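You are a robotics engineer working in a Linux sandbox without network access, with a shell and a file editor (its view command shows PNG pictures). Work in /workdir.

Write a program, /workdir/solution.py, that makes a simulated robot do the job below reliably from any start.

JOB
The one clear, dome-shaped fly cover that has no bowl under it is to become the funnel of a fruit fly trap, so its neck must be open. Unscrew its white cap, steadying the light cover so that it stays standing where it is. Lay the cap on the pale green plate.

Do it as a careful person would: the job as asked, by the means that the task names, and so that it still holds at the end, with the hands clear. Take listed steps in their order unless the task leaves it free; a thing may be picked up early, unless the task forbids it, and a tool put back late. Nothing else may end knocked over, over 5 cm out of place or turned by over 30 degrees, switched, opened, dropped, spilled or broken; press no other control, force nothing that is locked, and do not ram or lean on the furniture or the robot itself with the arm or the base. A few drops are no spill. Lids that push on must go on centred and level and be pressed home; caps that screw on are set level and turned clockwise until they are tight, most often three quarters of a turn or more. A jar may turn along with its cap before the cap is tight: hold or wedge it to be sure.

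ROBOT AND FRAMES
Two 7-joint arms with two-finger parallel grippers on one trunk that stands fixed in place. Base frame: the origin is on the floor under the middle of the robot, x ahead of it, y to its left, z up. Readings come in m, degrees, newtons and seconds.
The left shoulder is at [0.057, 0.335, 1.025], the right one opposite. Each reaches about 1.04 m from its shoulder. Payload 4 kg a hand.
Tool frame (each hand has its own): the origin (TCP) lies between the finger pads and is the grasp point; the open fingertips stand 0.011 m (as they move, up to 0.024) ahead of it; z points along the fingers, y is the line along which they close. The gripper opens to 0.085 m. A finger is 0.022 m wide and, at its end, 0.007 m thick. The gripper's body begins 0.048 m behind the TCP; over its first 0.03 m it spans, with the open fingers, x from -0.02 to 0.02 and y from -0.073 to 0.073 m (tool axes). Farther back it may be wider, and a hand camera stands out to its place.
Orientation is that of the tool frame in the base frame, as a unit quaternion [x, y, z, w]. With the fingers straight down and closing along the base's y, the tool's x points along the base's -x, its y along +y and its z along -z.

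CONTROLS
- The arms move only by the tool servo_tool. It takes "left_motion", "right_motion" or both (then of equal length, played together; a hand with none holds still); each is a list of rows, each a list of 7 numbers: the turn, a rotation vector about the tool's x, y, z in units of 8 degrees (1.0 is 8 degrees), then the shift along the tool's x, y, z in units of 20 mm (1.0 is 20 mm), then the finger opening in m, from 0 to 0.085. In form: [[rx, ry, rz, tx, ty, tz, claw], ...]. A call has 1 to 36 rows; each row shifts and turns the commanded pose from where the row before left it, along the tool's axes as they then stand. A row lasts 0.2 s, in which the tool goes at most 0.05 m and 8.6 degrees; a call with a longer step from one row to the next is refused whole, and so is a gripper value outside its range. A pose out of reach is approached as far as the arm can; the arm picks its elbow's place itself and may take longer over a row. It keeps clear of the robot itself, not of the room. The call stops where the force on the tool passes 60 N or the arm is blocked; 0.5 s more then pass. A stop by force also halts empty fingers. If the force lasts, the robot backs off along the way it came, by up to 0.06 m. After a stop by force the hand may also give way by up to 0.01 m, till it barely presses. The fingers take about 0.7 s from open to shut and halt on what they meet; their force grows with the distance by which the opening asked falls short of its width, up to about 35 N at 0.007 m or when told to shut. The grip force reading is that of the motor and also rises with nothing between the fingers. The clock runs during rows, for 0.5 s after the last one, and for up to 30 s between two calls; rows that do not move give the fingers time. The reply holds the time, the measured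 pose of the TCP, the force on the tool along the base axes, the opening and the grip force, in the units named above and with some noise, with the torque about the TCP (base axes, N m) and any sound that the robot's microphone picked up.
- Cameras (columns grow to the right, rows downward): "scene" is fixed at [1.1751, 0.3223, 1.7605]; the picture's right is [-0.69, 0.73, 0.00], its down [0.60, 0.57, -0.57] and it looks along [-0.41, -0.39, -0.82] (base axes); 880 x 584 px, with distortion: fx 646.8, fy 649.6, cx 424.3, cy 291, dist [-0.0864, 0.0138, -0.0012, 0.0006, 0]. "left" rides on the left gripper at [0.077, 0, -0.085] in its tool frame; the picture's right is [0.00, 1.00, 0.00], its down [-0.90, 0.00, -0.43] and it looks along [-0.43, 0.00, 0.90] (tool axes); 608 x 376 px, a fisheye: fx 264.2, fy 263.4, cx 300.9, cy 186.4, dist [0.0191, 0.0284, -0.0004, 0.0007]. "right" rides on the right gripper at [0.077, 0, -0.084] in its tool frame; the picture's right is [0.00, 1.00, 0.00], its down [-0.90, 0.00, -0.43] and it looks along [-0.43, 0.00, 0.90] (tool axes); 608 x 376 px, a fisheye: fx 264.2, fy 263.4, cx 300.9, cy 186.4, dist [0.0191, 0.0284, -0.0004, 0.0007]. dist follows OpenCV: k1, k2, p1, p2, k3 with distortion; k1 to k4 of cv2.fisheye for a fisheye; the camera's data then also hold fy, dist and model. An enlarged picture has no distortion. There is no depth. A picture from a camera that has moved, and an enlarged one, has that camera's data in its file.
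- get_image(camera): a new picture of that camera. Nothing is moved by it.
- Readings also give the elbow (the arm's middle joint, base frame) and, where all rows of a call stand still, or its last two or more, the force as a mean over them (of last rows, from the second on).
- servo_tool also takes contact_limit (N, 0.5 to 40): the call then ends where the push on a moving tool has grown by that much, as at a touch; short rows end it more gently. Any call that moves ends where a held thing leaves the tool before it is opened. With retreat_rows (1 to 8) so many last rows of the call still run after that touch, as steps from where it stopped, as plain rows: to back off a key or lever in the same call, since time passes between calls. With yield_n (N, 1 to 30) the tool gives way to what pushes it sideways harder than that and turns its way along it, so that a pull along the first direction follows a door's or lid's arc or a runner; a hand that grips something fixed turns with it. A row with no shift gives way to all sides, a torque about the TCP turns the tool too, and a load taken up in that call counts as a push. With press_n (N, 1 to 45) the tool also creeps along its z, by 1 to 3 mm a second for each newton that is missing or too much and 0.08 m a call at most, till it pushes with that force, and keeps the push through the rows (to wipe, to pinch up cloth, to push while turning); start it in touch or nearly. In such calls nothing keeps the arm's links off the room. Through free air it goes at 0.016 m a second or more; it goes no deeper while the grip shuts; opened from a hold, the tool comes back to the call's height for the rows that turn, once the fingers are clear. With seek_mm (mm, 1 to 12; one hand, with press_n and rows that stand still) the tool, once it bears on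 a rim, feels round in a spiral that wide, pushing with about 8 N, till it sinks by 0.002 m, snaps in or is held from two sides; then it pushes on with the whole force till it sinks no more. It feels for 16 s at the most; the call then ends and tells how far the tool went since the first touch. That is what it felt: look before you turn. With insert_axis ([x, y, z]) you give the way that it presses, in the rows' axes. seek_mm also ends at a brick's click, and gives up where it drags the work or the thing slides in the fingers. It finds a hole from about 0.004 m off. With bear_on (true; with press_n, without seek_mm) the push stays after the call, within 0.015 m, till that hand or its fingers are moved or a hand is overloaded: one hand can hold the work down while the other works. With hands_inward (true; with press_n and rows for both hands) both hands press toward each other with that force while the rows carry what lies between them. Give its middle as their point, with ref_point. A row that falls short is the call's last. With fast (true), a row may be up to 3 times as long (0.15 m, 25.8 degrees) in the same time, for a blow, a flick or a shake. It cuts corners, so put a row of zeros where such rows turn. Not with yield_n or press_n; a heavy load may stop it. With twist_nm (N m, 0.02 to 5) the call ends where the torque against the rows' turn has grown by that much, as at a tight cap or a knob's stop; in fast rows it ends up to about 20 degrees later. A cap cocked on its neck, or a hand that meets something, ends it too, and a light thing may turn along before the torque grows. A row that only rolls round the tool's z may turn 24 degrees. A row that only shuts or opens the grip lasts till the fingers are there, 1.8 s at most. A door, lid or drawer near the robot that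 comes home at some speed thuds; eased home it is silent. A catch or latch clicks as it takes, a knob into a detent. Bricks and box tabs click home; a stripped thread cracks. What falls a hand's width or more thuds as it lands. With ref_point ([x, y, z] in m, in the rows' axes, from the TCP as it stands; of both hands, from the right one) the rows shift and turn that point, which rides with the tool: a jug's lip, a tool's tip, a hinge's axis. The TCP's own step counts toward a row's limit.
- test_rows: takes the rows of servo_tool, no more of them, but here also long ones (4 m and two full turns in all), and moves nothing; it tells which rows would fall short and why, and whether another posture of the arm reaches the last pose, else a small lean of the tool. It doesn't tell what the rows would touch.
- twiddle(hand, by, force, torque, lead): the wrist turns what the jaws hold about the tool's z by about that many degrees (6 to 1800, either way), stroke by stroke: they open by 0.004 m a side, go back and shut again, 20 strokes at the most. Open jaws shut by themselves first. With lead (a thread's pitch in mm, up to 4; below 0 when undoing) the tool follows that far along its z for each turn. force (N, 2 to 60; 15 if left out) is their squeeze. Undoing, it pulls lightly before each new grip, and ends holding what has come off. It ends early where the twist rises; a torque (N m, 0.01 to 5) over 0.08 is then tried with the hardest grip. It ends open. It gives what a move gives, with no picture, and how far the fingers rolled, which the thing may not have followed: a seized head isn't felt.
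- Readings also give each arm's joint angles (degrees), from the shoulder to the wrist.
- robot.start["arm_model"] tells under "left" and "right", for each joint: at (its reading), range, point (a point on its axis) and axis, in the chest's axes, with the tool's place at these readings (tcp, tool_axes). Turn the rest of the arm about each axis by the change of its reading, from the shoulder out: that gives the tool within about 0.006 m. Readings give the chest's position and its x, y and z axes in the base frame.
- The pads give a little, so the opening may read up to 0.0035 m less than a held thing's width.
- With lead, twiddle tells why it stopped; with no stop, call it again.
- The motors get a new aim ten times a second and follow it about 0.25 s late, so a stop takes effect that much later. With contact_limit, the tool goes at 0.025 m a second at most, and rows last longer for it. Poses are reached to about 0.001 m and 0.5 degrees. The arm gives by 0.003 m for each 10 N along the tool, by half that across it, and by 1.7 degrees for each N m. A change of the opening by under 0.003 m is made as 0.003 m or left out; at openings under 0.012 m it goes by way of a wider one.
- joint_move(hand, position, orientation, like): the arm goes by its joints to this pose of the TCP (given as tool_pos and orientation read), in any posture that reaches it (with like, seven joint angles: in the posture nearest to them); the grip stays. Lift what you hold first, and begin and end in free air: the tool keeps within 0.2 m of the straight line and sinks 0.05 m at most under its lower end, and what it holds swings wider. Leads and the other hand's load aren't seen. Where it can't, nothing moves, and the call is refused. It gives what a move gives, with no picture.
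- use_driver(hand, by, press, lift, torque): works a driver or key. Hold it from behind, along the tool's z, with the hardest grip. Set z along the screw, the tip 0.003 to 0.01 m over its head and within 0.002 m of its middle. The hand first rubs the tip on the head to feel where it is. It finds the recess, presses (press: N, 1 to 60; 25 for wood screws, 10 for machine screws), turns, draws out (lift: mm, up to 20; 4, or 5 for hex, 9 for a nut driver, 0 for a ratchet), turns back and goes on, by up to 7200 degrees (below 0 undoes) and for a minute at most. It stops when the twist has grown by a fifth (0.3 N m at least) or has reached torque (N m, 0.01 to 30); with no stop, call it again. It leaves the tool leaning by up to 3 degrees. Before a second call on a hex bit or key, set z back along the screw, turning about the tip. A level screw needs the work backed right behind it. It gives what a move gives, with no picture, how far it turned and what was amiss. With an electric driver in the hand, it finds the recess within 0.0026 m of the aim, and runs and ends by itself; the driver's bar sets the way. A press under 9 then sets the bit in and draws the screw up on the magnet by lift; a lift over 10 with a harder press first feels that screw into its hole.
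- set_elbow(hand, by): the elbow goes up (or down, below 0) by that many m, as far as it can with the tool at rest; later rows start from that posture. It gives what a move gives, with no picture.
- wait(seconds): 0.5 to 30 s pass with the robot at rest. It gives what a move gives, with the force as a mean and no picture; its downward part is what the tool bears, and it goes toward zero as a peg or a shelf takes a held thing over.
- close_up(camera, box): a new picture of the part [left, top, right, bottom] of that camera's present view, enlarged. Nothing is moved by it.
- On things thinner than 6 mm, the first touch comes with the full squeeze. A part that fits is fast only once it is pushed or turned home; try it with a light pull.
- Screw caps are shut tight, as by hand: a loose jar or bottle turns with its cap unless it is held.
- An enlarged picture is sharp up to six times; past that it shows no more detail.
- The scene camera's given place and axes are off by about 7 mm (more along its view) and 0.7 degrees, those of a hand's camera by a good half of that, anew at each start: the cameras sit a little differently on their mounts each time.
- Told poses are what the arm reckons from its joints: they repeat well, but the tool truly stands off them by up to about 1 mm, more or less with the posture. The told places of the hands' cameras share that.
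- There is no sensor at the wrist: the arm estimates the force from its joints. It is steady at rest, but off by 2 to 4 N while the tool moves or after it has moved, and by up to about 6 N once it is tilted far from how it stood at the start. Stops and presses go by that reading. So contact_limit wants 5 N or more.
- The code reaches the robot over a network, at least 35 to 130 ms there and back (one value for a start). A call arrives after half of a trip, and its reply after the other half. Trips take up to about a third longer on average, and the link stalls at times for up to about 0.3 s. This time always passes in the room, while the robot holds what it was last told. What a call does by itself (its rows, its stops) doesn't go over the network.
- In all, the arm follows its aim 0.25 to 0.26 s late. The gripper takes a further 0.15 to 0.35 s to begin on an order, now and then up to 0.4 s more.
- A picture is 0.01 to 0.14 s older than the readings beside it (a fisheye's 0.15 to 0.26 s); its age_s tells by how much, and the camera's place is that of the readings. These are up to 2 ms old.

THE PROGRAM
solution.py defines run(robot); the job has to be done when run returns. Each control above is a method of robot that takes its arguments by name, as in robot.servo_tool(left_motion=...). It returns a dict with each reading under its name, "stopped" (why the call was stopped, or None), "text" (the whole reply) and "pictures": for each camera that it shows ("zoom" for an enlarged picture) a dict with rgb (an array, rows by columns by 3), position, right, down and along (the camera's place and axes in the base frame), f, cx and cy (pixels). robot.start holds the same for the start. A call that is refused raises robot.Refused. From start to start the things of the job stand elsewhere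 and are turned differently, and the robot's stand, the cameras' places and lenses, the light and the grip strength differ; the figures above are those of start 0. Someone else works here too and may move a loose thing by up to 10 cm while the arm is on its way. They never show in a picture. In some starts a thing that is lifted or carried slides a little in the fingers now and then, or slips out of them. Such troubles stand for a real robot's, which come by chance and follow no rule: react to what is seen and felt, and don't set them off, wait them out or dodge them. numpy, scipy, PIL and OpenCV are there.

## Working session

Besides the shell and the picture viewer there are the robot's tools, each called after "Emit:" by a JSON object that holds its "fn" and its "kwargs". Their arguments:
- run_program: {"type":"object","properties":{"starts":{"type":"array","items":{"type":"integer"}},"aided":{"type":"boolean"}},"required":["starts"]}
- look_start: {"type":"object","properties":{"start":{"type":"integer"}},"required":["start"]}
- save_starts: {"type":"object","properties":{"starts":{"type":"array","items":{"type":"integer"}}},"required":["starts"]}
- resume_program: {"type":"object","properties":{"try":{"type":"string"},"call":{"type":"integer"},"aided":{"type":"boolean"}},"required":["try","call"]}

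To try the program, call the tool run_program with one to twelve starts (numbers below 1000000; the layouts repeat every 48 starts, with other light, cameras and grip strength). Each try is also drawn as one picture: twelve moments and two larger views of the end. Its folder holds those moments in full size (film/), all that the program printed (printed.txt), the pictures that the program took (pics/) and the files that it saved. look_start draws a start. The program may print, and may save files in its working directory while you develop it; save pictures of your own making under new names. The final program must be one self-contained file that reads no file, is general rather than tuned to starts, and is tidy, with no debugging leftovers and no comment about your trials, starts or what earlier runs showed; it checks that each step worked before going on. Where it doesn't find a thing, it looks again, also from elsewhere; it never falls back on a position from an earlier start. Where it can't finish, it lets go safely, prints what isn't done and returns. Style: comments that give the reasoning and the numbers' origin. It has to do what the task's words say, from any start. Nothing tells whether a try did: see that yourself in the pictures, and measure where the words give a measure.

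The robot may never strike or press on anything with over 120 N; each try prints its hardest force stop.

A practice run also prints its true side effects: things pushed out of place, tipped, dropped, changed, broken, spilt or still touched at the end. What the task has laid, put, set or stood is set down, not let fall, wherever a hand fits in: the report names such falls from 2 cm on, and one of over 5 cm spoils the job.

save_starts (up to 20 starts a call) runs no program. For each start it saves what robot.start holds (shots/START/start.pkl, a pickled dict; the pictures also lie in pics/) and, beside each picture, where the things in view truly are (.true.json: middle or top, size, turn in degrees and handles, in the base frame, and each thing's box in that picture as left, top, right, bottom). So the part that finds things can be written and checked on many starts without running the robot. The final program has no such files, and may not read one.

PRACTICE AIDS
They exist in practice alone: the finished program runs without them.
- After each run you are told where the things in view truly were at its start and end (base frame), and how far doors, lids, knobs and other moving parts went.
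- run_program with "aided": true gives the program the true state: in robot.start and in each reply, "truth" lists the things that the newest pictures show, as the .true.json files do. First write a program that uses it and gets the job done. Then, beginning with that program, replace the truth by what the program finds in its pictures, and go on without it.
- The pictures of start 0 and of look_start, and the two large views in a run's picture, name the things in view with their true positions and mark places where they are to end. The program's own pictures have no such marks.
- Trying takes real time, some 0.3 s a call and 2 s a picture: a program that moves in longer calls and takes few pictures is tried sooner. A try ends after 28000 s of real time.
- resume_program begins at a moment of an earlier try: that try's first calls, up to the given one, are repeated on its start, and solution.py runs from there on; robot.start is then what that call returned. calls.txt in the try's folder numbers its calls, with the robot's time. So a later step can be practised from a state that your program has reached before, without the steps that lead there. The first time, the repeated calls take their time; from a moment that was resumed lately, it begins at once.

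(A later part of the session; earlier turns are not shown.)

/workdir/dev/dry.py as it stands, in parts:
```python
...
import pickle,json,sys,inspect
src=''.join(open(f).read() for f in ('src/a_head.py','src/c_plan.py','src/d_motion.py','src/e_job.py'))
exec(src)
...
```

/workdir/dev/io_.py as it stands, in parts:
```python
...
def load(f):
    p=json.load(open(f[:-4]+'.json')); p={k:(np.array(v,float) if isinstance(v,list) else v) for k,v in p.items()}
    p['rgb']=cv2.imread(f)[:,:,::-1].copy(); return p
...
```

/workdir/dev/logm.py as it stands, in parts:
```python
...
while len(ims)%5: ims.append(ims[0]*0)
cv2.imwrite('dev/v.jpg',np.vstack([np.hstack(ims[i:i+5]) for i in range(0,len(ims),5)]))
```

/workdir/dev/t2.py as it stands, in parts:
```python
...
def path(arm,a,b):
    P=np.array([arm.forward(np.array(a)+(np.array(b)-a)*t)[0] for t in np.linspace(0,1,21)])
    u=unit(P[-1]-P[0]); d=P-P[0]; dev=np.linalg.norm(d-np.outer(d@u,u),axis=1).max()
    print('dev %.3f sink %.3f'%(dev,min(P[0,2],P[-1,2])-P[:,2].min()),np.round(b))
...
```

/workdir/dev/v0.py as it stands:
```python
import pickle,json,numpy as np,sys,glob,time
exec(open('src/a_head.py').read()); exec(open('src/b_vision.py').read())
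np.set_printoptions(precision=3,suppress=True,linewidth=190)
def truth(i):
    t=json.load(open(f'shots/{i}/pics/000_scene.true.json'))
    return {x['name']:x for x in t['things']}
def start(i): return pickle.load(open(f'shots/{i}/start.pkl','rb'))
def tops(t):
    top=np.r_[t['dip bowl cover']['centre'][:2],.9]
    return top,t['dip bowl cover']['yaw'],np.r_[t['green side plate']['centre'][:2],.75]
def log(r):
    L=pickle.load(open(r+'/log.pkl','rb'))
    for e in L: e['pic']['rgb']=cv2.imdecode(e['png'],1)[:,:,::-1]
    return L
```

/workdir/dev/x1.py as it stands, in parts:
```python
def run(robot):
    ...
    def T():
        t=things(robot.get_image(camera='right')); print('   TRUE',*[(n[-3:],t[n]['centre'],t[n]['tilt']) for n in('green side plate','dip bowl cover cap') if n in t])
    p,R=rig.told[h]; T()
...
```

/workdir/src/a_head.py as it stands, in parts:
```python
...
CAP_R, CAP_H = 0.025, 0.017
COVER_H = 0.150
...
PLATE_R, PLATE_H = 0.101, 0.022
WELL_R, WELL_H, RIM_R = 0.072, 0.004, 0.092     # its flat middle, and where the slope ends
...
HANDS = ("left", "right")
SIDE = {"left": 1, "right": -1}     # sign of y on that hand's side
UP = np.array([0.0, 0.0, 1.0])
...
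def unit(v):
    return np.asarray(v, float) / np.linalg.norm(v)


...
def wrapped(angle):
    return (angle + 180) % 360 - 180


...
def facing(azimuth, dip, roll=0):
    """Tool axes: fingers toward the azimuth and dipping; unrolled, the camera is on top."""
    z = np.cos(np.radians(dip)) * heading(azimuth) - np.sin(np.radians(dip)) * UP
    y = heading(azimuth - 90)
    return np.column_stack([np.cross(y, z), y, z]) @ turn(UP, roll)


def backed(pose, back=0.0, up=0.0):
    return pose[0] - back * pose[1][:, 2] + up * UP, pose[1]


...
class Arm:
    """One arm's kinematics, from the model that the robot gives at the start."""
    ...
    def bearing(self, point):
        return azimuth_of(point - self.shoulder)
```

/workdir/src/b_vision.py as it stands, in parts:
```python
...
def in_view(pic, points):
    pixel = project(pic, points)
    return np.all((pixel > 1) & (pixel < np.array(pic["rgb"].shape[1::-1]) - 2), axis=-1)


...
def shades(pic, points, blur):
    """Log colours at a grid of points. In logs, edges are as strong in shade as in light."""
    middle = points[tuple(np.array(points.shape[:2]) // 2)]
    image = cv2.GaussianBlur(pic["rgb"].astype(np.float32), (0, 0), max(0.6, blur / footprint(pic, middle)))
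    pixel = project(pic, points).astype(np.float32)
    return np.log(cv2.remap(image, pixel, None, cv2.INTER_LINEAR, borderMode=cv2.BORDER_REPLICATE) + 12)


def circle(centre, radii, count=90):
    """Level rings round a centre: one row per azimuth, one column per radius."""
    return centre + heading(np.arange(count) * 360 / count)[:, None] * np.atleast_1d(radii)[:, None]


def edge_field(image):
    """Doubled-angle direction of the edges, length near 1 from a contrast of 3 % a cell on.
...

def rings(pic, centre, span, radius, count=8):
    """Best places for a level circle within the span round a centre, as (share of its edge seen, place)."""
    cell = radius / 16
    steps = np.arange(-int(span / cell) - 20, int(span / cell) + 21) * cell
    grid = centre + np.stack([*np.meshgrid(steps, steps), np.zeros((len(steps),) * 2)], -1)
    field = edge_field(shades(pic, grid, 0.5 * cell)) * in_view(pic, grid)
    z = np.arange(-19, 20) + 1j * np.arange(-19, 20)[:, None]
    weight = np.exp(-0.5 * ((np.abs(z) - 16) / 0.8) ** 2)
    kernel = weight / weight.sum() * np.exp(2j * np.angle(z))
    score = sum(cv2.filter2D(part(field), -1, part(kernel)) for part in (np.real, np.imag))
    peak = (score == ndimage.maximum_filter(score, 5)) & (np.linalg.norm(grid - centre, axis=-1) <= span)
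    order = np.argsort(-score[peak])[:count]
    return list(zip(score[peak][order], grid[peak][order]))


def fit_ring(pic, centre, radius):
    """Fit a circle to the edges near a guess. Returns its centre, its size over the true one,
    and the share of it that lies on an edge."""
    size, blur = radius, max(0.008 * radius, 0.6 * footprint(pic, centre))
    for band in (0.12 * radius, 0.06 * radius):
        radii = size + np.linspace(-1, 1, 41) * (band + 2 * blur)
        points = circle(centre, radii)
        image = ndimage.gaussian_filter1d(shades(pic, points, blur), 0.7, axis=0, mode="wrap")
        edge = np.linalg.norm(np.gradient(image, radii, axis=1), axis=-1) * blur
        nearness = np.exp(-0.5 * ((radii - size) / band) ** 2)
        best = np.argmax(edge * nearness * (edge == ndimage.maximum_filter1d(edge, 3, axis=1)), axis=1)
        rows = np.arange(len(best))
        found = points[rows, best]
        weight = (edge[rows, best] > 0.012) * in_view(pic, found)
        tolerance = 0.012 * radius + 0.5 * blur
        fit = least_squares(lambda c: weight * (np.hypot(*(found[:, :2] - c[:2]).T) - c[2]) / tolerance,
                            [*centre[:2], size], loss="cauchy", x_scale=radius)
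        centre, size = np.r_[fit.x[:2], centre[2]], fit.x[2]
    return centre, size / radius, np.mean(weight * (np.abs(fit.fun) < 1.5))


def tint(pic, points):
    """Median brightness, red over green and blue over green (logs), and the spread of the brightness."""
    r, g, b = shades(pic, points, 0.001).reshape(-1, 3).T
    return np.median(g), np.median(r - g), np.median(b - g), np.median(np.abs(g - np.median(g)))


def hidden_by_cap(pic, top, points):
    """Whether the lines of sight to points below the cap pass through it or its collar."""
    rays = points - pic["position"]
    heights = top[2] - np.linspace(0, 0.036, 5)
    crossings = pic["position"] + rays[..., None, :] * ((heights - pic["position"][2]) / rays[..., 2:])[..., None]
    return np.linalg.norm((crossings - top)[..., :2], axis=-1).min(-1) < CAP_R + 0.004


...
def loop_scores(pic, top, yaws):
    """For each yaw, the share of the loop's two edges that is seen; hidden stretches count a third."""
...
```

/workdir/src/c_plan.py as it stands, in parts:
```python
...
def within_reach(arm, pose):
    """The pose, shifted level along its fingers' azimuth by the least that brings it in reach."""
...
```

```bash
cd /workdir && cat > dev/v3.py <<'EOF'
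exec(open('dev/v0.py').read())
def feat(pic,top):
    pts=circle(top + (0.03 - COVER_H) * UP, np.linspace(0.01, 0.05, 9), 48)
    col=shades(pic,pts,.002)[in_view(pic,pts)&~hidden_by_cap(pic,top,pts)]
    if len(col)<30: return None
    h=col[:,[0,2]]-col[:,[1]]-tint(pic,circle(top,(.005,.015)))[1:3]
    wood=(h[:,1]<-.04)&(h[:,0]>0)&(h[:,0]<.1-2*h[:,1])
    return np.r_[np.median(h,0),wood.mean(),len(col)].round(2)
G=[];B=[]
for i in range(48):
    pic=start(i)['pictures']['scene']; top,yaw,plate=tops(truth(i))
    for s,p in rings(pic,np.array([.85,0.1,.9]),.8,CAP_R,10):
        c,sz,sh=fit_ring(pic,p,CAP_R); t=tint(pic,circle(c,np.linspace(.2,.8,4)*CAP_R,24))
        if s<.45 or sh<.8 or max(abs(t[1]),abs(t[2]))>.1 or t[3]>.06 or t[0]<4.2: continue
        e=np.linalg.norm(c-top); f=feat(pic,c)
        if f is None: continue
        (G if e<.042 else B).append(np.r_[i,s,f,t[0],e*1e3])
G=np.array(G);B=np.array(B)
print(len(G));print(G[np.argsort(G[:,4])][:10]);print(len(B));print(B[np.argsort(-B[:,4])][:25])
H=[]
for r in sorted(glob.glob('runs/01[46]_*')):
    for k,e in enumerate(log(r)[:4]):
        top,yaw,plate=tops(e['truth']); c=rings(e['pic'],top,.02,CAP_R)[0][1]
        H.append(np.r_[int(r.split('start')[1]),k,feat(e['pic'],c)])
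H=np.array(H); print(H[np.argsort(H[:,4])][:12])
EOF
python dev/v3.py
```

```text
49
[[ 24.      0.928   0.04   -0.04    0.69  432.      5.443  10.288]
 [  0.      0.867   0.21   -0.28    1.    292.      5.133  15.78 ]
 [  2.      0.876   0.24   -0.32    1.    387.      5.118  24.559]
 [  1.      0.952   0.2    -0.27    1.    365.      4.965   9.275]
 [  4.      0.966   0.21   -0.27    1.    432.      4.97   21.587]
 [  5.      0.92    0.23   -0.3     1.    380.      5.06    9.364]
 [  6.      0.968   0.13   -0.15    1.    406.      5.199  17.169]
 [  3.      0.94    0.23   -0.29    1.    432.      4.756  17.734]
 [  8.      0.857   0.23   -0.33    1.    407.      5.055   4.492]
 [  9.      0.869   0.2    -0.25    1.    361.      4.926  18.212]]
93
[[  3.      0.848   0.02   -0.07    1.    432.      4.871 573.159]
 [  2.      0.792   0.02   -0.07    1.    432.      5.054 705.168]
 [ 10.      0.518   0.24   -0.71    1.    432.      4.477 657.234]
 [ 10.      0.789   0.02   -0.07    1.    432.      4.926 614.342]
 [ 14.      0.822   0.02   -0.07    1.    432.      4.959 639.565]
 [ 12.      0.801   0.02   -0.07    1.    432.      5.099 600.169]
 [ 18.      0.792   0.02   -0.07    1.    432.      4.945 493.438]
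 [ 15.      0.543   0.02   -0.07    1.    432.      5.021 594.92 ]
 [ 29.      0.861   0.02   -0.07    1.    432.      4.939 555.741]
 [ 30.      0.584   0.25   -0.4     1.    432.      4.91   56.719]
 [ 32.      0.871   0.02   -0.08    1.    432.      4.983 585.467]
 [ 46.      0.784   0.02   -0.07    1.    432.      4.806 568.026]
 [ 44.      0.759   0.02   -0.07    1.    432.      5.074 578.575]
 [ 39.      0.585   0.25   -0.69    1.    432.      4.403 557.355]
 [ 39.      0.785   0.02   -0.07    1.    432.      4.884 541.036]
 [ 36.      0.526   0.25   -0.66    1.    397.      4.507 572.195]
 [ 33.      0.787   0.02   -0.07    0.99  432.      5.117 648.43 ]
 [ 43.      0.829   0.02   -0.07    0.99  432.      5.005 518.277]
 [ 37.      0.855   0.02   -0.07    0.99  432.      4.992 554.054]
 [ 13.      0.806   0.02   -0.07    0.99  432.      4.956 653.425]
 [  8.      0.86    0.02   -0.08    0.99  432.      5.067 486.438]
 [  5.      0.855   0.01   -0.07    0.99  378.      5.071 497.938]
 [  1.      0.849   0.02   -0.07    0.99  431.      4.868 671.314]
 [  1.      0.607   0.24   -0.61    0.99  384.      4.389 605.425]
 [ 36.      0.811   0.02   -0.07    0.98  430.      4.965 490.686]]
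[[105.     3.     0.18  -0.23   0.95 391.  ]
 [105.     2.     0.18  -0.23   0.96 392.  ]
 [143.     3.     0.22  -0.27   0.96 381.  ]
 [ 14.     1.     0.22  -0.28   0.99 383.  ]
 [105.     1.     0.18  -0.23   0.99 389.  ]
 [105.     0.     0.14  -0.18   0.99 390.  ]
 [119.     0.     0.11  -0.13   0.99 389.  ]
 [103.     2.     0.13  -0.15   0.99 385.  ]
 [133.     0.     0.12  -0.14   0.99 389.  ]
 [142.     1.     0.2   -0.24   0.99 393.  ]
 [143.     2.     0.18  -0.21   0.99 388.  ]
 [ 99.     0.     0.13  -0.14   0.99 387.  ]]
```

```bash
cd /workdir && cat > dev/v4.py <<'EOF'
exec(open('dev/v0.py').read())
ims=[]
for r in sorted(glob.glob('runs/01[46]_*')):
    L=log(r); s=r.split('start')[1]+': '
    for k,e in enumerate(L[:4]):
        top,yaw,plate=tops(e['truth']); pic=e['pic']; t0=time.time()
        cand=rings(pic,top,.12,CAP_R,3); c,sz,sh=fit_ring(pic,cand[0][1],CAP_R)
        P=pic['position']+(c-pic['position'])/sz
        R=e['poses'][e['hand']][1]
        ys=np.arange(-180,180,1.); ls=loop_scores(pic,c,ys)
        s+='%.2f/%.2f sh%.2f %s y%.0f %.2f | '%(cand[0][0],cand[1][0],sh,((P-top)@R*1e3).round(1),wrapped(ys[ls.argmax()]-yaw),ls.max())
    print(s)
print(time.time()-t0)
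EOF
python dev/v4.py
```

```text
1: 0.87/0.43 sh0.97 [ 2.5 -5.6 -5.2] y1 0.47 | 0.93/0.59 sh0.97 [ 0.7 -4.1 -3.4] y-1 0.81 | 0.82/0.44 sh0.98 [-5.3  2.6  3.1] y-1 0.71 | 0.77/0.53 sh0.93 [-2.2  3.2  2.2] y0 0.69 | 
14: 0.86/0.43 sh0.97 [-1.5 -5.1  2.5] y0 0.64 | 0.87/0.47 sh0.97 [-0.5 -3.6  3.3] y-2 0.80 | 0.78/0.44 sh0.98 [-0.9 -2.4  1. ] y0 0.62 | 0.85/0.45 sh0.99 [-2.7  0.6  1.4] y0 0.75 | 
30: 0.87/0.40 sh0.99 [ 2.3 -3.1 -7.8] y1 0.57 | 0.82/0.52 sh1.00 [ 2.2  2.1 -8.4] y-2 0.51 | 0.89/0.49 sh1.00 [ 3.3 -0.3 -0.9] y1 0.66 | 0.92/0.61 sh1.00 [ 4.8  0.5 -3.2] y1 0.70 | 
38: 0.90/0.46 sh0.97 [-0.2  1.5 -1.9] y0 0.68 | 0.87/0.52 sh0.99 [ 0.9  4.1 -3.4] y0 0.57 | 0.83/0.51 sh0.99 [ 0.8  2.  -1.1] y-1 0.77 | 0.90/0.63 sh0.99 [ 0.7  1.  -2.2] y0 0.86 | 
100: 0.78/0.43 sh0.97 [-1.4  2.9  9.5] y-1 0.63 | 0.89/0.43 sh0.98 [-0.5  4.6  7.4] y-1 0.78 | 0.74/0.47 sh0.93 [-1.3 -2.   3.6] y0 0.68 | 0.85/0.50 sh0.99 [-0.5 -1.1  3.4] y1 0.81 | 
103: 0.87/0.47 sh0.98 [-1.9 -0.7  3.2] y-1 0.74 | 0.81/0.47 sh0.97 [-3.6  1.6  2.5] y1 0.73 | 0.82/0.51 sh0.99 [-3.5 -3.5  6.6] y-1 0.63 | 0.84/0.67 sh0.99 [-3.4 -0.7  5.4] y-2 0.81 | 
105: 0.93/0.58 sh1.00 [ 1.4 -0.6 -0.2] y0 0.83 | 0.91/0.53 sh0.99 [ 0.8  1.1 -0.6] y0 0.82 | 0.90/0.53 sh1.00 [ 3.5 -0.6  0.9] y0 0.87 | 0.90/0.54 sh0.98 [4.1 0.1 0.9] y0 0.89 | 
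106: 0.93/0.47 sh1.00 [ 1.3  0.4 -0.8] y-1 0.79 | 0.94/0.52 sh1.00 [ 0.3  3.  -0. ] y-1 0.82 | 0.90/0.60 sh0.99 [-4.7  4.4 -3. ] y0 0.73 | 0.85/0.46 sh0.97 [-4.2  6.9 -3.2] y-2 0.75 | 
113: 0.76/0.51 sh0.99 [-0.6 -2.6  6.1] y1 0.77 | 0.83/0.45 sh0.99 [-2.2  3.9  5.6] y1 0.76 | 0.85/0.52 sh0.99 [-1.9 -1.   5.7] y0 0.71 | 0.92/0.51 sh1.00 [ 0.3 -3.9  4.3] y0 0.92 | 
119: 0.92/0.47 sh0.98 [ 4.7 -0.1 -5. ] y2 0.51 | 0.91/0.41 sh0.97 [ 4.9 -0.5 -5.9] y2 0.59 | 0.83/0.46 sh1.00 [-0.7 -3.6 -0.6] y0 0.76 | 0.86/0.49 sh0.98 [-0.  -3.6 -1.3] y0 0.75 | 
133: 0.78/0.49 sh0.96 [4.6 2.7 4.4] y-1 0.68 | 0.86/0.42 sh0.96 [-0.   0.6  6.1] y0 0.74 | 0.86/0.51 sh0.98 [-2.   5.1  3.2] y1 0.69 | 0.85/0.44 sh1.00 [-1.3  3.6  0.7] y1 0.80 | 
138: 0.95/0.58 sh1.00 [ 2.9 -3.2 -2. ] y-1 0.68 | 0.91/0.58 sh0.99 [ 1.1 -3.3 -4.5] y1 0.81 | 0.86/0.50 sh0.99 [ 0.4 -4.4  2.4] y0 0.85 | 0.91/0.48 sh0.98 [ 3.7 -2.3  0.5] y0 0.87 | 
142: 0.84/0.48 sh0.98 [1.9 4.7 2.9] y0 0.76 | 0.82/0.55 sh0.94 [0.8 4.6 1.3] y0 0.59 | 0.79/0.49 sh0.97 [ 3.2 -4.9  1. ] y0 0.82 | 0.87/0.60 sh1.00 [ 1.6 -3.4 -2.4] y0 0.78 | 
143: 0.88/0.55 sh1.00 [ 0.6  3.5 -0.2] y0 0.75 | 0.91/0.48 sh1.00 [ 2.   2.9 -3.3] y-1 0.60 | 0.91/0.58 sh1.00 [-3.2 -0.  -4.1] y0 0.85 | 0.91/0.55 sh0.97 [-4.1  3.7 -5.2] y0 0.92 | 
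96: 0.77/0.56 sh0.97 [-0.6 -0.3  8.2] y1 0.72 | 0.88/0.65 sh0.99 [1.  0.1 5. ] y2 0.84 | 0.82/0.49 sh0.99 [-7.  -2.5  0.8] y0 0.77 | 0.91/0.53 sh0.99 [-5.  -3.2 -1.3] y-1 0.91 | 
99: 0.81/0.45 sh0.98 [0.5 3.5 6.5] y2 0.80 | 0.86/0.45 sh0.93 [0.2 3.8 4.8] y1 0.75 | 0.87/0.56 sh1.00 [-2.3  2.5  2.5] y1 0.82 | 0.87/0.50 sh0.98 [-1.4  4.1  2.2] y1 0.83 | 
0.0791177749633789
```

```bash
cd /workdir && cat > dev/v5.py <<'EOF'
exec(open('dev/v0.py').read())
import os
if not os.path.exists('dev/views.pkl'):
    D={}
    for r in sorted(glob.glob('runs/01[46]_*')):
        V=[]
        for k,e in enumerate(log(r)[:8]):
            if e['kind']!='cover' or k==5: continue
            top,yaw,plate=tops(e['truth']); pic=e['pic']
            cand=rings(pic,top,.03,CAP_R,3); c,sz,sh=fit_ring(pic,cand[0][1],CAP_R)
            cap=e['truth'].get('dip bowl cover cap')
            V.append(dict(k=k,hand=e['hand'],eye=pic['position'],ray=(c-pic['position'])/sz,R=e['poses'][e['hand']][1],top=top,cap=None if cap is None else np.array(cap['centre']),s=cand[0][0],sh=sh))
        D[r]=V
    pickle.dump(D,open('dev/views.pkl','wb'))
D=pickle.load(open('dev/views.pkl','rb'))
def solve(V,sa=.0007,sr=.006,st=.0025,sw=.25):
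    def seen(x,v):
        m=x[4:].reshape(2,6)[HANDS.index(v['hand'])]
        return v['eye']+v['R']@m[:3]+(1+x[3])*(v['ray']+np.cross(v['R']@np.radians(m[3:]),v['ray']))
    def res(x):
        out=[x[3:4]/.01,x[4:]/np.tile([st]*3+[sw]*3,2)]
        for v in V:
            d=seen(x,v)-x[:3]; u=unit(v['ray']); a=d@u
            out+=[(d-a*u)/sa,[a/(sr*np.linalg.norm(v['ray']))]]
        return np.concatenate(out)
    f=least_squares(res,np.r_[V[0]['eye']+V[0]['ray'],np.zeros(13)],x_scale='jac')
    return f.x,seen,2*f.cost
E=[]
for r,V in D.items():
    x,seen,chi=solve(V[:4]); cap=[v['cap'] for v in V[:4] if v['cap'] is not None]
    T=np.r_[cap[0][:2],.9] if cap else V[0]['top']
    s=''
    for v in V[4:]:
        p=seen(x,v); m=x[4:].reshape(2,6)[HANDS.index(v['hand'])]; eye=v['eye']+v['R']@m[:3]; p=eye+(p-eye)*(x[2]-eye[2])/(p-eye)[2]
        s+=' %s %.2f %.2f'%(((p-(v['cap'] if v['cap'] is not None else v['top']))[:2]*1e3).round(1),v['s'],v['sh'])
    E.append((x[:3]-T)*1e3); print(r[5:],E[-1].round(1),'sc %.3f chi %.0f'%(x[3],chi),((V[0]['top']-T)*1e3).round()[:2],s)
print(np.mean(E,0),np.std(E,0))
EOF
python dev/v5.py
```

```text
014_start1 [ 0.9 -1.7 -0.3] sc 0.003 chi 12 [0. 0.]  [-1.1 -2.8] 0.75 0.94 [-0.7 -0.2] 0.65 0.97
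014_start14 [-0.   0.5 -0.6] sc -0.005 chi 17 [0. 0.]  [1.1 1.5] 0.75 0.98 [ 5.8 -1.3] 0.76 0.93
014_start30 [ 0.3 -1.2  2.1] sc 0.010 chi 21 [0. 0.]  [ 1.3 -3.7] 0.85 0.98 [ 0.1 -0.2] 0.81 0.98
014_start38 [0.  0.  1.6] sc 0.002 chi 4 [0. 0.]  [0.1 0.1] 0.88 1.00 [-1.1  0.9] 0.92 0.97
016_start100 [ 0.7 -0.7 -0.2] sc -0.013 chi 9 [0. 0.]  [ 1.6 -0.9] 0.83 0.97 [ 0.3 -0.3] 0.60 0.94
016_start103 [-1.2 -1.1  0.3] sc -0.014 chi 14 [0. 0.] 
016_start105 [ 0.3 -0.7  0.5] sc 0.000 chi 4 [0. 0.]  [ 2.1 -6.6] 0.87 0.97 [-1.3 -1.5] 0.85 0.93
016_start106 [-0.2 -1.7  0.1] sc 0.002 chi 14 [0. 0.]  [-1. -2.] 0.89 1.00 [-1.  -2.1] 0.78 0.96
016_start113 [ 0.4 -1.7  3.6] sc -0.019 chi 10 [0. 0.]  [-3.  -5.1] 0.86 0.97 [ 3.  -1.8] 0.79 0.99
016_start119 [ 0.   0.  -0.1] sc 0.009 chi 7 [0. 0.]  [-1.2  3.3] 0.87 0.94 [-0.7  0.3] 0.78 1.00
016_start133 [-1.9 -1.3  1. ] sc -0.013 chi 20 [0. 0.]  [-2.  -1.3] 0.82 0.97 [ 2.3 -2. ] 0.93 0.98
016_start138 [ 0.5 -1.9 -1. ] sc 0.005 chi 12 [0. 0.]  [-0.3 -2.8] 0.92 1.00 [-1.1 -0.2] 0.91 0.92
016_start142 [-2.2 -0.3  0.8] sc -0.005 chi 10 [0. 0.]  [-0.3  0.9] 0.80 0.94 [-2.   1.6] 0.91 0.96
016_start143 [-0.5 -0.  -1.5] sc 0.008 chi 14 [0. 0.]  [-1.5 -0.2] 0.90 0.94 [-0.8 -0.9] 0.93 0.87
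016_start96 [ 1.4 -0.2 -0.5] sc -0.007 chi 11 [0. 0.]  [ 2.6 -1.8] 0.91 0.96 [0.7 1.4] 0.82 0.98
016_start99 [ 0.4 -1.  -0.8] sc -0.008 chi 5 [0. 0.]  [-0.5 -0.4] 0.87 1.00 [ 1.  -0.5] 0.92 0.90
[-0.076 -0.821  0.306] [0.94 0.73 1.25]
```

```bash
cd /workdir && cat > dev/v6.py <<'EOF'
exec(open('dev/v0.py').read()); exec(open('src/c_plan.py').read())
def cov(views,top):
    rows=[np.eye(16)[3]/.01]+[np.eye(16)[4+i]/s for i,s in enumerate(np.tile([.0025]*3+[np.radians(.25)]*3,2))]
    for h,(p,R) in views:
        eye=p+R@[.077,0,-.085]; ray=top-eye; u=unit(ray); J=np.zeros((3,16)); J[:,:3]=-np.eye(3); J[:,3]=ray
        k=4+6*HANDS.index(h); J[:,k:k+3]=R; J[:,k+3:k+6]=np.array([np.cross(R[:,i],ray) for i in range(3)]).T
        W=(np.eye(3)-np.outer(u,u))/.0008+np.outer(u,u)/(.008*np.linalg.norm(ray)); rows+=list(W@J)
    A=np.array(rows); return np.sqrt(np.diag(np.linalg.inv(A.T@A))[:3])*1e3
for name,sb,V in (('A',0,[(12,38,45),(12,38,-45)]),('B',1,[(12,38,45),(12,38,-45)]),('C',1,[(0,38,45),(0,38,-45)]),('D',1,[(15,25,45),(15,55,-45)]),('D2',1,[(15,25,-45),(15,55,45)]),('E',1,[(15,35,60),(15,35,-60)]),('F',1,[(15,30,60),(15,30,-60),(0,60,0)]),('G',1,[(20,30,70),(20,30,-70),(10,60,0)]),('H',1,[(15,35,75),(15,35,0),(15,35,-75)])):
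    out=[]
    for i in (0,1,2,14,27,30,34,38):
        s=start(i); top=tops(truth(i))[0]; views=[]
        for h in HANDS:
            arm=Arm(s,h)
            if sb: views.append((h,(np.array([.55,.33*SIDE[h],1.15]),facing(0.,30))))
            for sw,dip,roll in V: views.append((h,within_reach(arm,backed((top,facing(arm.bearing(top)-sw*SIDE[h],dip,roll*SIDE[h])),.19))))
        out.append(cov(views,top))
    print(name,np.mean(out,0),np.max(out,0))
for r in sorted(glob.glob('runs/01[46]_*')):
    s=r.split('start')[1]+':'
    for k,e in enumerate(log(r)):
        top,yaw,plate=tops(e['truth']); pic=e['pic']
        if e['kind']=='plate':
            P=plate+PLATE_H*UP; cand=rings(pic,P,.13,PLATE_R,2); c,sz,sh=fit_ring(pic,cand[0][1],PLATE_R)
            s+=' P%.2f/%.2f sh%.2f sz%.2f e%.0f'%(cand[0][0],cand[1][0],sh,sz,np.linalg.norm(c-P)*1e3)
        if e['kind']=='cap':
            cp=e['truth']['dip bowl cover cap']; P=np.array(cp['centre'])+[0,0,.0085]
            if P[2]>.79: continue
            cand=rings(pic,P,.08,CAP_R,2); c,sz,sh=fit_ring(pic,cand[0][1],CAP_R)
            s+=' c%.2f/%.2f sh%.2f e%.0f t%d'%(cand[0][0],cand[1][0],sh,np.linalg.norm(c-P)*1e3,cp['tilt'])
    print(s)
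EOF
python dev/v6.py
```

```text
A [0.961 0.637 0.928] [1.026 0.657 0.97 ]
B [0.948 0.617 0.903] [1.008 0.624 0.936]
C [1.255 0.6   1.093] [1.351 0.607 1.152]
D [0.692 0.676 0.725] [0.738 0.688 0.734]
D2 [1.291 0.599 1.184] [1.387 0.624 1.257]
E [0.751 0.524 0.682] [0.801 0.534 0.705]
F [0.661 0.499 0.597] [0.718 0.507 0.62 ]
G [0.57  0.466 0.539] [0.612 0.474 0.551]
H [0.62  0.434 0.567] [0.662 0.444 0.588]
1: P0.92/0.11 sh1.00 sz0.99 e12 P0.72/0.22 sh0.93 sz0.96 e6 P0.85/0.12 sh1.00 sz0.97 e7 c0.45/0.41 sh0.54 e12 t23 P0.82/0.37 sh0.99 sz0.98 e5 P0.89/0.46 sh1.00 sz0.98 e7 P0.90/0.10 sh1.00 sz0.99 e12
14: P0.93/-0.05 sh1.00 sz1.00 e5 P0.73/0.11 sh0.94 sz1.03 e6 P0.80/0.32 sh0.96 sz0.98 e5 c0.71/0.41 sh1.00 e3 t0 P0.84/0.13 sh0.96 sz0.98 e5 P0.93/0.48 sh1.00 sz1.00 e3 P0.92/0.22 sh1.00 sz1.00 e6
30: P0.94/0.05 sh1.00 sz1.01 e2 c0.25/0.23 sh0.27 e49 t0 c0.96/0.54 sh0.98 e5 t0 c0.90/0.39 sh0.93 e2 t0 P0.50/0.19 sh0.77 sz1.04 e3 P0.72/0.30 sh0.96 sz1.04 e3 c0.80/0.47 sh0.97 e3 t0 P0.93/0.25 sh1.00 sz1.02 e3 P0.94/0.10 sh1.00 sz1.01 e2
38: P0.95/0.20 sh1.00 sz1.01 e2 c0.98/0.49 sh1.00 e3 t0 c0.93/0.55 sh0.93 e2 t0 c0.90/0.41 sh0.92 e3 t0 P0.48/0.29 sh0.77 sz1.00 e1 P0.77/0.34 sh0.94 sz0.99 e2 c0.68/0.49 sh0.98 e2 t0 P0.93/0.39 sh1.00 sz1.00 e3 P0.95/0.19 sh1.00 sz1.01 e2
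100: P0.91/0.25 sh1.00 sz1.00 e5 P0.71/0.28 sh0.87 sz0.98 e2 c0.53/0.51 sh0.57 e4 t12 P0.82/0.14 sh0.94 sz0.99 e2 P0.92/0.13 sh1.00 sz1.00 e1
103: P0.91/0.16 sh1.00 sz0.98 e10
105: P0.96/0.14 sh1.00 sz1.02 e9 P0.76/0.25 sh0.79 sz1.01 e5 c0.73/0.71 sh0.98 e3 t0 P0.94/0.30 sh1.00 sz1.01 e7
106: P0.89/0.09 sh1.00 sz1.00 e8 P0.53/0.25 sh0.86 sz0.96 e8 c0.59/0.56 sh0.39 e22 t0 P0.92/0.16 sh1.00 sz0.99 e8
113: P0.92/0.15 sh1.00 sz0.99 e7 c0.93/0.39 sh1.00 e4 t0 c0.95/0.54 sh1.00 e2 t0 c0.93/0.39 sh1.00 e4 t0 P0.47/0.32 sh0.81 sz0.98 e4 c0.64/0.49 sh0.96 e5 t0 P0.92/0.18 sh0.96 sz1.00 e5
119: P0.95/0.63 sh1.00 sz1.01 e6 P0.61/0.24 sh0.74 sz0.98 e4 c0.72/0.40 sh0.99 e4 t0 P0.93/0.48 sh1.00 sz1.01 e4
133: P0.89/0.18 sh1.00 sz1.00 e0 P0.72/0.25 sh0.94 sz0.97 e7 c0.46/0.42 sh0.53 e14 t24 P0.85/0.39 sh0.99 sz0.97 e11 P0.88/0.14 sh1.00 sz0.98 e7
138: P0.91/0.01 sh0.98 sz1.00 e6 c0.98/0.29 sh1.00 e3 t0 c0.95/0.55 sh0.93 e4 t0 c0.93/0.35 sh0.93 e4 t0 P0.71/0.21 sh0.81 sz1.01 e3 c0.65/0.42 sh0.98 e4 t0 P0.89/0.10 sh1.00 sz1.01 e4
142: P0.88/0.25 sh0.97 sz1.00 e11 c0.98/0.42 sh1.00 e4 t0 c0.96/0.52 sh0.93 e13 t0 c0.91/0.44 sh0.90 e3 t0 P0.72/0.36 sh0.84 sz1.02 e5 c0.47/0.29 sh0.33 e17 t25 P0.88/0.39 sh0.98 sz1.01 e4 P0.89/0.25 sh0.96 sz1.02 e4
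143: P0.85/0.16 sh0.92 sz0.99 e15 c0.96/0.51 sh1.00 e4 t0 c0.95/0.59 sh0.92 e8 t0 c0.87/0.37 sh0.94 e7 t0 P0.42/0.30 sh0.74 sz0.97 e9 c0.67/0.49 sh0.97 e7 t0 P0.88/0.48 sh1.00 sz0.99 e10
96: P0.83/-0.03 sh0.93 sz0.98 e22 P0.61/0.28 sh0.91 sz0.96 e7 c0.62/0.57 sh0.49 e43 t0 P0.91/0.48 sh1.00 sz0.99 e8
99: P0.84/0.21 sh0.94 sz1.00 e7 c0.98/0.26 sh1.00 e4 t0 c0.95/0.56 sh0.92 e10 t0 c0.93/0.41 sh0.93 e4 t0 P0.58/0.21 sh0.74 sz0.97 e4 c0.68/0.39 sh0.97 e4 t0 P0.84/0.48 sh1.00 sz0.97 e11
```

```bash
cd /workdir && cat > dev/v7.py <<'EOF'
exec(open('dev/v0.py').read())
ims=[];S=[]
for r in sorted(glob.glob('runs/01[46]_*')):
    L=log(r); n=r.split('start')[1]
    if len(L)<9: continue
    top=tops(L[2]['truth'])[0]; white=tint(L[2]['pic'],circle(rings(L[2]['pic'],top,.03,CAP_R)[0][1],(.005,.015)))
    k0=max(k for k,e in enumerate(L) if e['kind']=='cap')
    for k,e in enumerate(L):
        if k<k0 or e['kind']=='cover': continue
        cp=e['truth']['dip bowl cover cap']; P=np.array(cp['centre']); plate=tops(e['truth'])[2]; pic=e['pic']
        S.append(dict(n=n,k=k,pic=pic,P=P,plate=plate,white=white,tilt=cp['tilt']))
        st=np.arange(-75,75)*.0016; grid=plate+.0125*UP+np.stack([*np.meshgrid(st,st),np.zeros((150,150))],-1)
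        im=shades(pic,grid,.001); h=im[...,2]-im[...,1]-white[2]; h2=im[...,0]-im[...,1]-white[1]
        a=np.clip(np.exp(im)-12,0,255)[...,::-1].astype(np.uint8)
        b=np.clip(np.dstack([128+h*500,128+0*h,128+h2*500]),0,255).astype(np.uint8)
        t=np.vstack([a,b]); cv2.putText(t,f'{n}.{k} t{cp["tilt"]}',(2,12),0,.4,(0,255,255),1); ims.append(t)
pickle.dump(S,open('dev/capviews.pkl','wb'))
while len(ims)%12: ims.append(ims[0]*0)
cv2.imwrite('dev/v.jpg',np.vstack([np.hstack(ims[i:i+12]) for i in range(0,len(ims),12)]))
EOF
python dev/v7.py
```

```text
(no output)
```

View /workdir/dev/v.jpg

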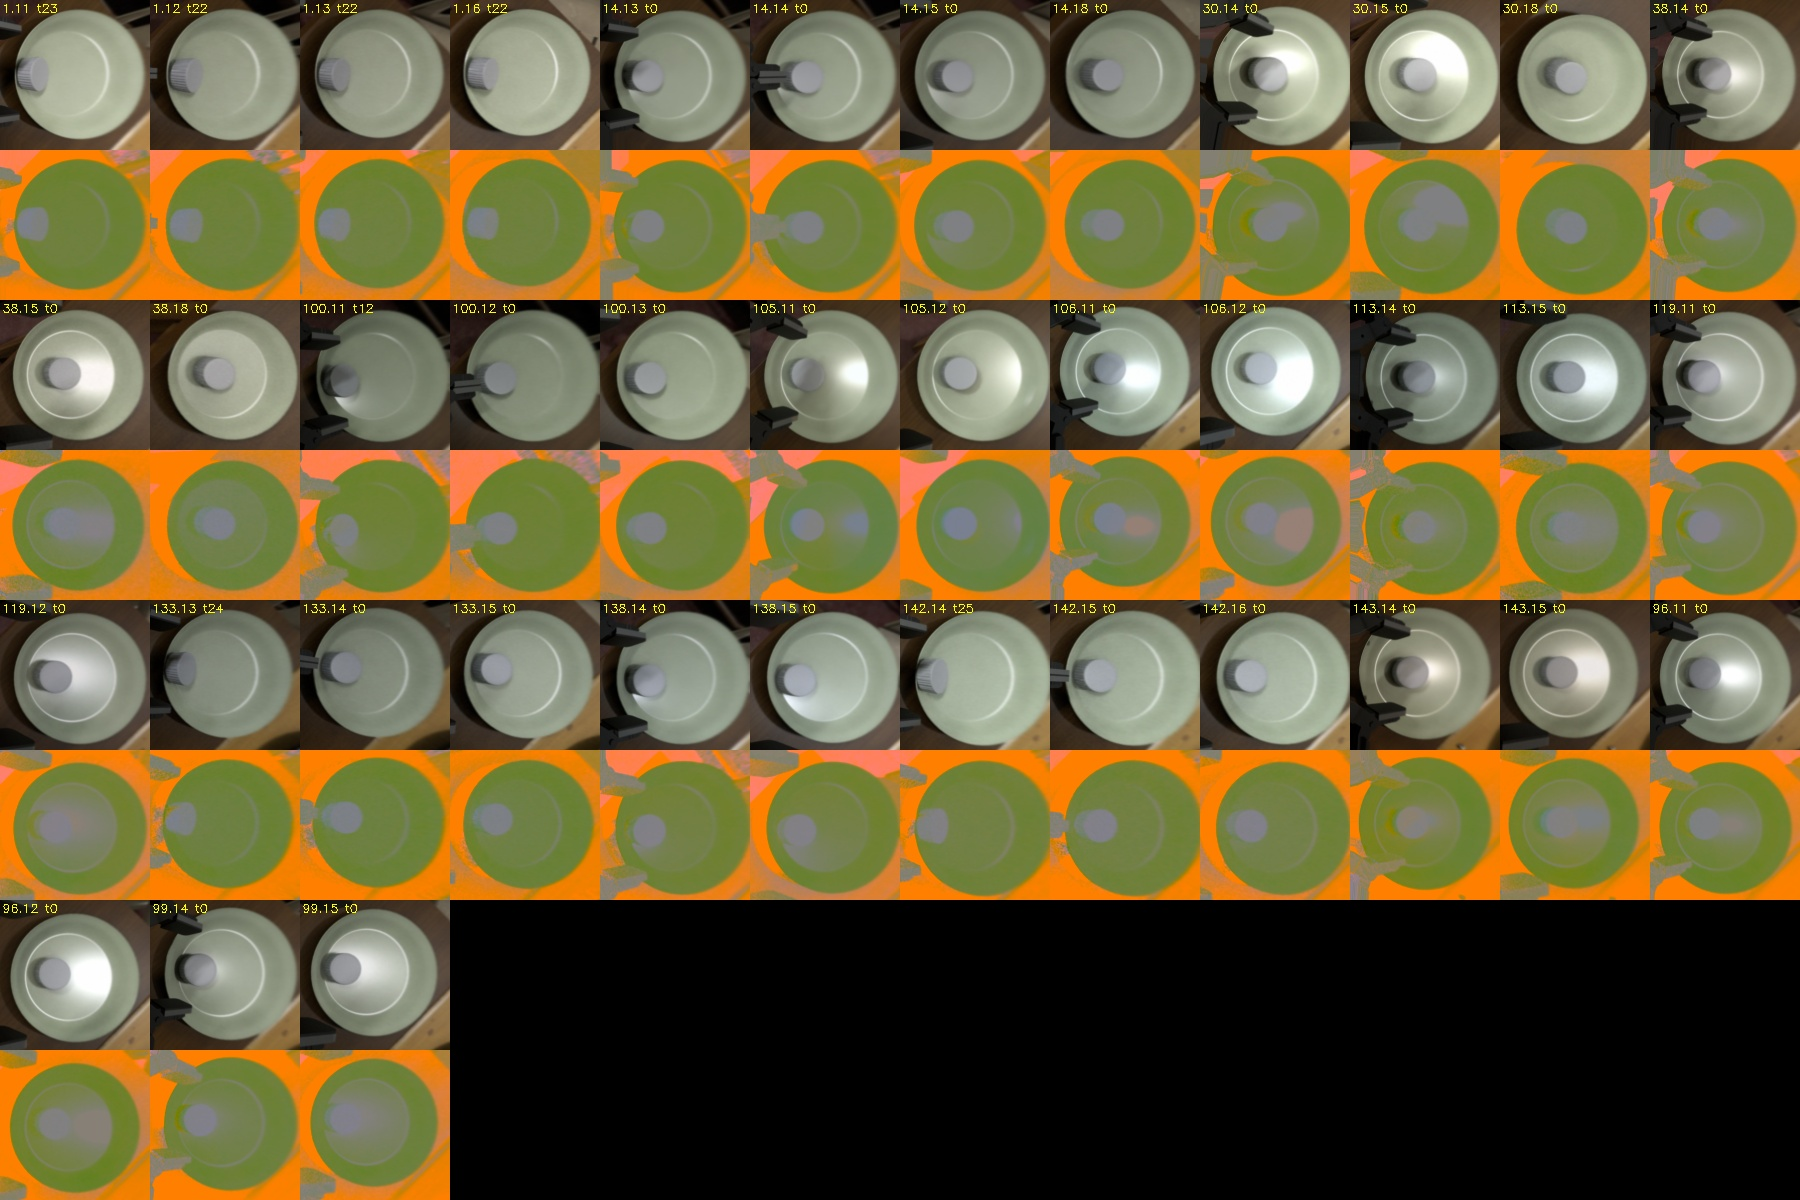

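```bash
cd /workdir && python - <<'EOF'
s=open('src/b_vision.py').read()
a=s.index('def rings('); b=s.index('def fit_ring(')
s=s[:a]+'''def level_grid(centre, span, radius):
    """Level grid that holds any circle within the span round a centre; 16 cells make its radius."""
    steps = np.arange(-int(16 * span / radius) - 30, int(16 * span / radius) + 31) * radius / 16
    return centre + np.stack([*np.meshgrid(steps, steps), np.zeros((len(steps),) * 2)], -1)


def ring_map(pic, grid):
    """For each cell, the share of a circle round it that runs along edges."""
    field = edge_field(shades(pic, grid, 0.5 * np.linalg.norm(grid[0, 1] - grid[0, 0]))) * in_view(pic, grid)
    z = np.arange(-19, 20) + 1j * np.arange(-19, 20)[:, None]
    weight = np.exp(-0.5 * ((np.abs(z) - 16) / 0.8) ** 2)
    kernel = weight / weight.sum() * np.exp(2j * np.angle(z))
    return sum(cv2.filter2D(part(field), -1, part(kernel)) for part in (np.real, np.imag))


def patch_map(pic, grid, white, brightest):
    """For each cell, how much more of the cap's hue lies within its radius than well outside."""
    r, g, b = np.moveaxis(shades(pic, grid, 0.001), -1, 0)
    like = np.exp(-0.5 * (np.hypot(r - g - white[0], b - g - white[1]) / 0.045) ** 2)
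    like *= (g < brightest) & (g > np.log(12 + 35)) & in_view(pic, grid)     # neither glare nor fingers
    distance = np.hypot(*np.mgrid[-29:30, -29:30])
    inside, outside = distance < 15, (distance > 23) & (distance < 29)
    return cv2.filter2D(like, -1, inside / inside.sum() - outside / outside.sum())


def peaks(score, grid, span, least):
    """The best ten local maxima within the span round the grid's middle, as (score, place)."""
    near = np.linalg.norm(grid - grid.mean((0, 1)), axis=-1) <= span
    peak = (score == ndimage.maximum_filter(score, 9)) & near & (score > least)
    order = np.argsort(-score[peak])[:10]
    return list(zip(score[peak][order], grid[peak][order]))


def rings(pic, centre, span, radius, least=0.3):
    grid = level_grid(centre, span, radius)
    return peaks(ring_map(pic, grid), grid, span, least)


'''+s[b:]
open('src/b_vision.py','w').write(s)
EOF
cat > dev/v8.py <<'EOF'
exec(open('dev/v0.py').read())
for e in pickle.load(open('dev/capviews.pkl','rb')):
    pic=e['pic']; c=fit_ring(pic,rings(pic,e['plate']+PLATE_H*UP,.03,PLATE_R)[0][1],PLATE_R)[0]
    plate=c-PLATE_H*UP; true=e['P']+(plate-e['plate'])
    lim=tint(pic,circle(c,(.08,.09)))[0]
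    grid=level_grid(plate+(WELL_H+CAP_H)*UP,.1,CAP_R)
    rm=ring_map(pic,grid); s='%s.%d t%d'%(e['n'],e['k'],e['tilt'])
    for up in (0.03,.15):
        pm=patch_map(pic,grid-CAP_H/2*UP,e['white'][1:3],lim+up)
        pk=peaks(rm+pm,grid,.1,0); far=[p for p in pk if np.linalg.norm(p[1]-pk[0][1])>.03]
        cc,sz,sh=fit_ring(pic,pk[0][1],CAP_R)
        s+=' | %.2f/%.2f e%s fit %.2f %.2f e%.0f'%(pk[0][0],far[0][0] if far else 0,((pk[0][1]-true)[:2]*1e3).round(),sz,sh,np.linalg.norm((cc-true)[:2])*1e3)
    print(s)
EOF
python dev/v8.py
```

```text
1.11 t23 | 1.29/0.29 e[7. 1.] fit 1.00 0.37 e5 | 1.29/0.29 e[7. 1.] fit 1.00 0.37 e5
1.12 t22 | 1.33/0.26 e[5. 1.] fit 1.03 0.59 e4 | 1.33/0.26 e[5. 1.] fit 1.03 0.59 e4
1.13 t22 | 1.46/0.31 e[4. 1.] fit 1.02 0.59 e4 | 1.46/0.31 e[4. 1.] fit 1.02 0.59 e4
1.16 t22 | 1.34/0.29 e[ 5. -1.] fit 1.01 0.69 e4 | 1.34/0.29 e[ 5. -1.] fit 1.01 0.69 e4
14.13 t0 | 1.02/0.33 e[2. 1.] fit 0.97 1.00 e1 | 1.61/0.29 e[2. 3.] fit 0.97 1.00 e1
14.14 t0 | 0.84/0.35 e[ 1. -0.] fit 0.97 0.90 e1 | 1.58/0.29 e[ 1. -0.] fit 0.97 0.90 e1
14.15 t0 | 0.91/0.30 e[-0. -0.] fit 0.97 0.99 e1 | 1.66/0.30 e[ 1. -0.] fit 0.97 1.00 e1
14.18 t0 | 1.32/0.29 e[ 1. -0.] fit 0.98 1.00 e1 | 1.66/0.29 e[ 1. -0.] fit 0.98 1.00 e1
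30.14 t0 | 1.23/0.36 e[-0. -1.] fit 1.03 0.97 e1 | 1.44/0.34 e[-0. -1.] fit 1.03 0.97 e1
30.15 t0 | 0.92/0.39 e[-0. -1.] fit 1.01 0.97 e1 | 1.50/0.28 e[-0. -1.] fit 1.01 0.97 e1
30.18 t0 | 1.33/0.24 e[-0. -1.] fit 0.99 1.00 e1 | 1.72/0.24 e[1. 0.] fit 0.99 1.00 e1
38.14 t0 | 1.14/0.37 e[-1. -1.] fit 0.99 0.98 e1 | 1.27/0.36 e[ 1. -1.] fit 0.99 0.98 e1
38.15 t0 | 0.90/0.43 e[1. 0.] fit 1.00 0.96 e1 | 1.52/0.34 e[1. 0.] fit 1.00 0.96 e1
38.18 t0 | 0.97/0.33 e[ 1. -1.] fit 1.00 0.96 e2 | 1.57/0.32 e[ 2. -1.] fit 1.00 0.97 e2
100.11 t12 | 1.40/0.27 e[ 9. -1.] fit 0.98 0.40 e7 | 1.40/0.27 e[ 9. -1.] fit 0.98 0.40 e7
100.12 t0 | 1.51/0.29 e[1. 2.] fit 0.97 0.99 e2 | 1.63/0.29 e[2. 2.] fit 0.98 1.00 e2
100.13 t0 | 1.10/0.26 e[1. 0.] fit 0.98 1.00 e2 | 1.74/0.26 e[1. 2.] fit 0.98 1.00 e2
105.11 t0 | 1.46/0.69 e[-0. -0.] fit 0.99 0.99 e1 | 1.63/0.68 e[-0. -0.] fit 0.99 0.99 e1
105.12 t0 | 0.99/0.30 e[-0. -0.] fit 1.00 1.00 e1 | 1.56/0.28 e[-0. -0.] fit 1.00 1.00 e1
106.11 t0 | 1.15/0.44 e[ 1. -1.] fit 0.97 0.99 e1 | 1.28/0.35 e[ 1. -1.] fit 0.97 0.99 e1
106.12 t0 | 0.78/0.33 e[1. 0.] fit 0.99 0.94 e1 | 1.40/0.30 e[1. 0.] fit 0.99 0.94 e1
113.14 t0 | 0.96/0.34 e[ 0. -1.] fit 0.98 0.96 e1 | 1.19/0.31 e[ 0. -2.] fit 0.98 0.96 e1
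113.15 t0 | 0.93/0.45 e[ 0. -1.] fit 0.99 0.96 e1 | 1.15/0.44 e[ 0. -1.] fit 0.99 0.96 e1
119.11 t0 | 1.11/0.35 e[-1. -0.] fit 0.99 0.98 e1 | 1.30/0.35 e[-1. -0.] fit 0.99 0.98 e1
119.12 t0 | 0.92/0.28 e[ 1. -0.] fit 1.00 0.94 e1 | 1.55/0.28 e[ 1. -0.] fit 1.00 0.94 e1
133.13 t24 | 1.26/0.29 e[5. 0.] fit 1.01 0.52 e5 | 1.26/0.28 e[5. 0.] fit 1.01 0.52 e5
133.14 t0 | 0.85/0.30 e[1. 2.] fit 0.95 1.00 e1 | 1.55/0.30 e[2. 2.] fit 0.95 0.99 e1
133.15 t0 | 0.89/0.28 e[-1.  1.] fit 0.96 0.99 e1 | 1.58/0.28 e[ 1. -1.] fit 0.96 0.98 e1
138.14 t0 | 1.13/0.28 e[-0. -0.] fit 0.98 0.98 e0 | 1.54/0.27 e[2. 1.] fit 0.98 0.96 e0
138.15 t0 | 0.86/0.28 e[-2.  1.] fit 0.99 0.96 e0 | 1.66/0.28 e[-0.  1.] fit 0.99 0.97 e0
142.14 t25 | 1.25/0.33 e[2. 1.] fit 1.01 0.52 e1 | 1.25/0.33 e[2. 1.] fit 1.01 0.52 e1
142.15 t0 | 0.98/0.29 e[1. 1.] fit 0.99 0.94 e1 | 1.59/0.29 e[1. 1.] fit 0.99 0.94 e1
142.16 t0 | 0.93/0.30 e[-1.  1.] fit 0.99 0.99 e1 | 1.63/0.29 e[1. 1.] fit 0.99 0.99 e1
143.14 t0 | 0.97/0.41 e[0. 0.] fit 0.98 0.97 e1 | 1.16/0.35 e[0. 0.] fit 0.98 0.97 e1
143.15 t0 | 0.88/0.53 e[0. 0.] fit 0.98 0.98 e1 | 1.13/0.53 e[0. 0.] fit 0.98 0.98 e1
96.11 t0 | 1.24/0.53 e[ 1. -1.] fit 0.97 1.00 e2 | 1.45/0.42 e[ 1. -1.] fit 0.97 1.00 e2
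96.12 t0 | 0.78/0.35 e[1. 1.] fit 0.98 0.99 e2 | 1.41/0.34 e[1. 1.] fit 0.98 0.99 e2
99.14 t0 | 1.21/0.32 e[ 2. -0.] fit 0.99 0.97 e2 | 1.39/0.32 e[ 2. -0.] fit 0.99 0.97 e2
99.15 t0 | 0.90/0.26 e[ 3. -0.] fit 0.97 0.96 e4 | 1.17/0.26 e[ 3. -0.] fit 0.97 0.96 e4
```

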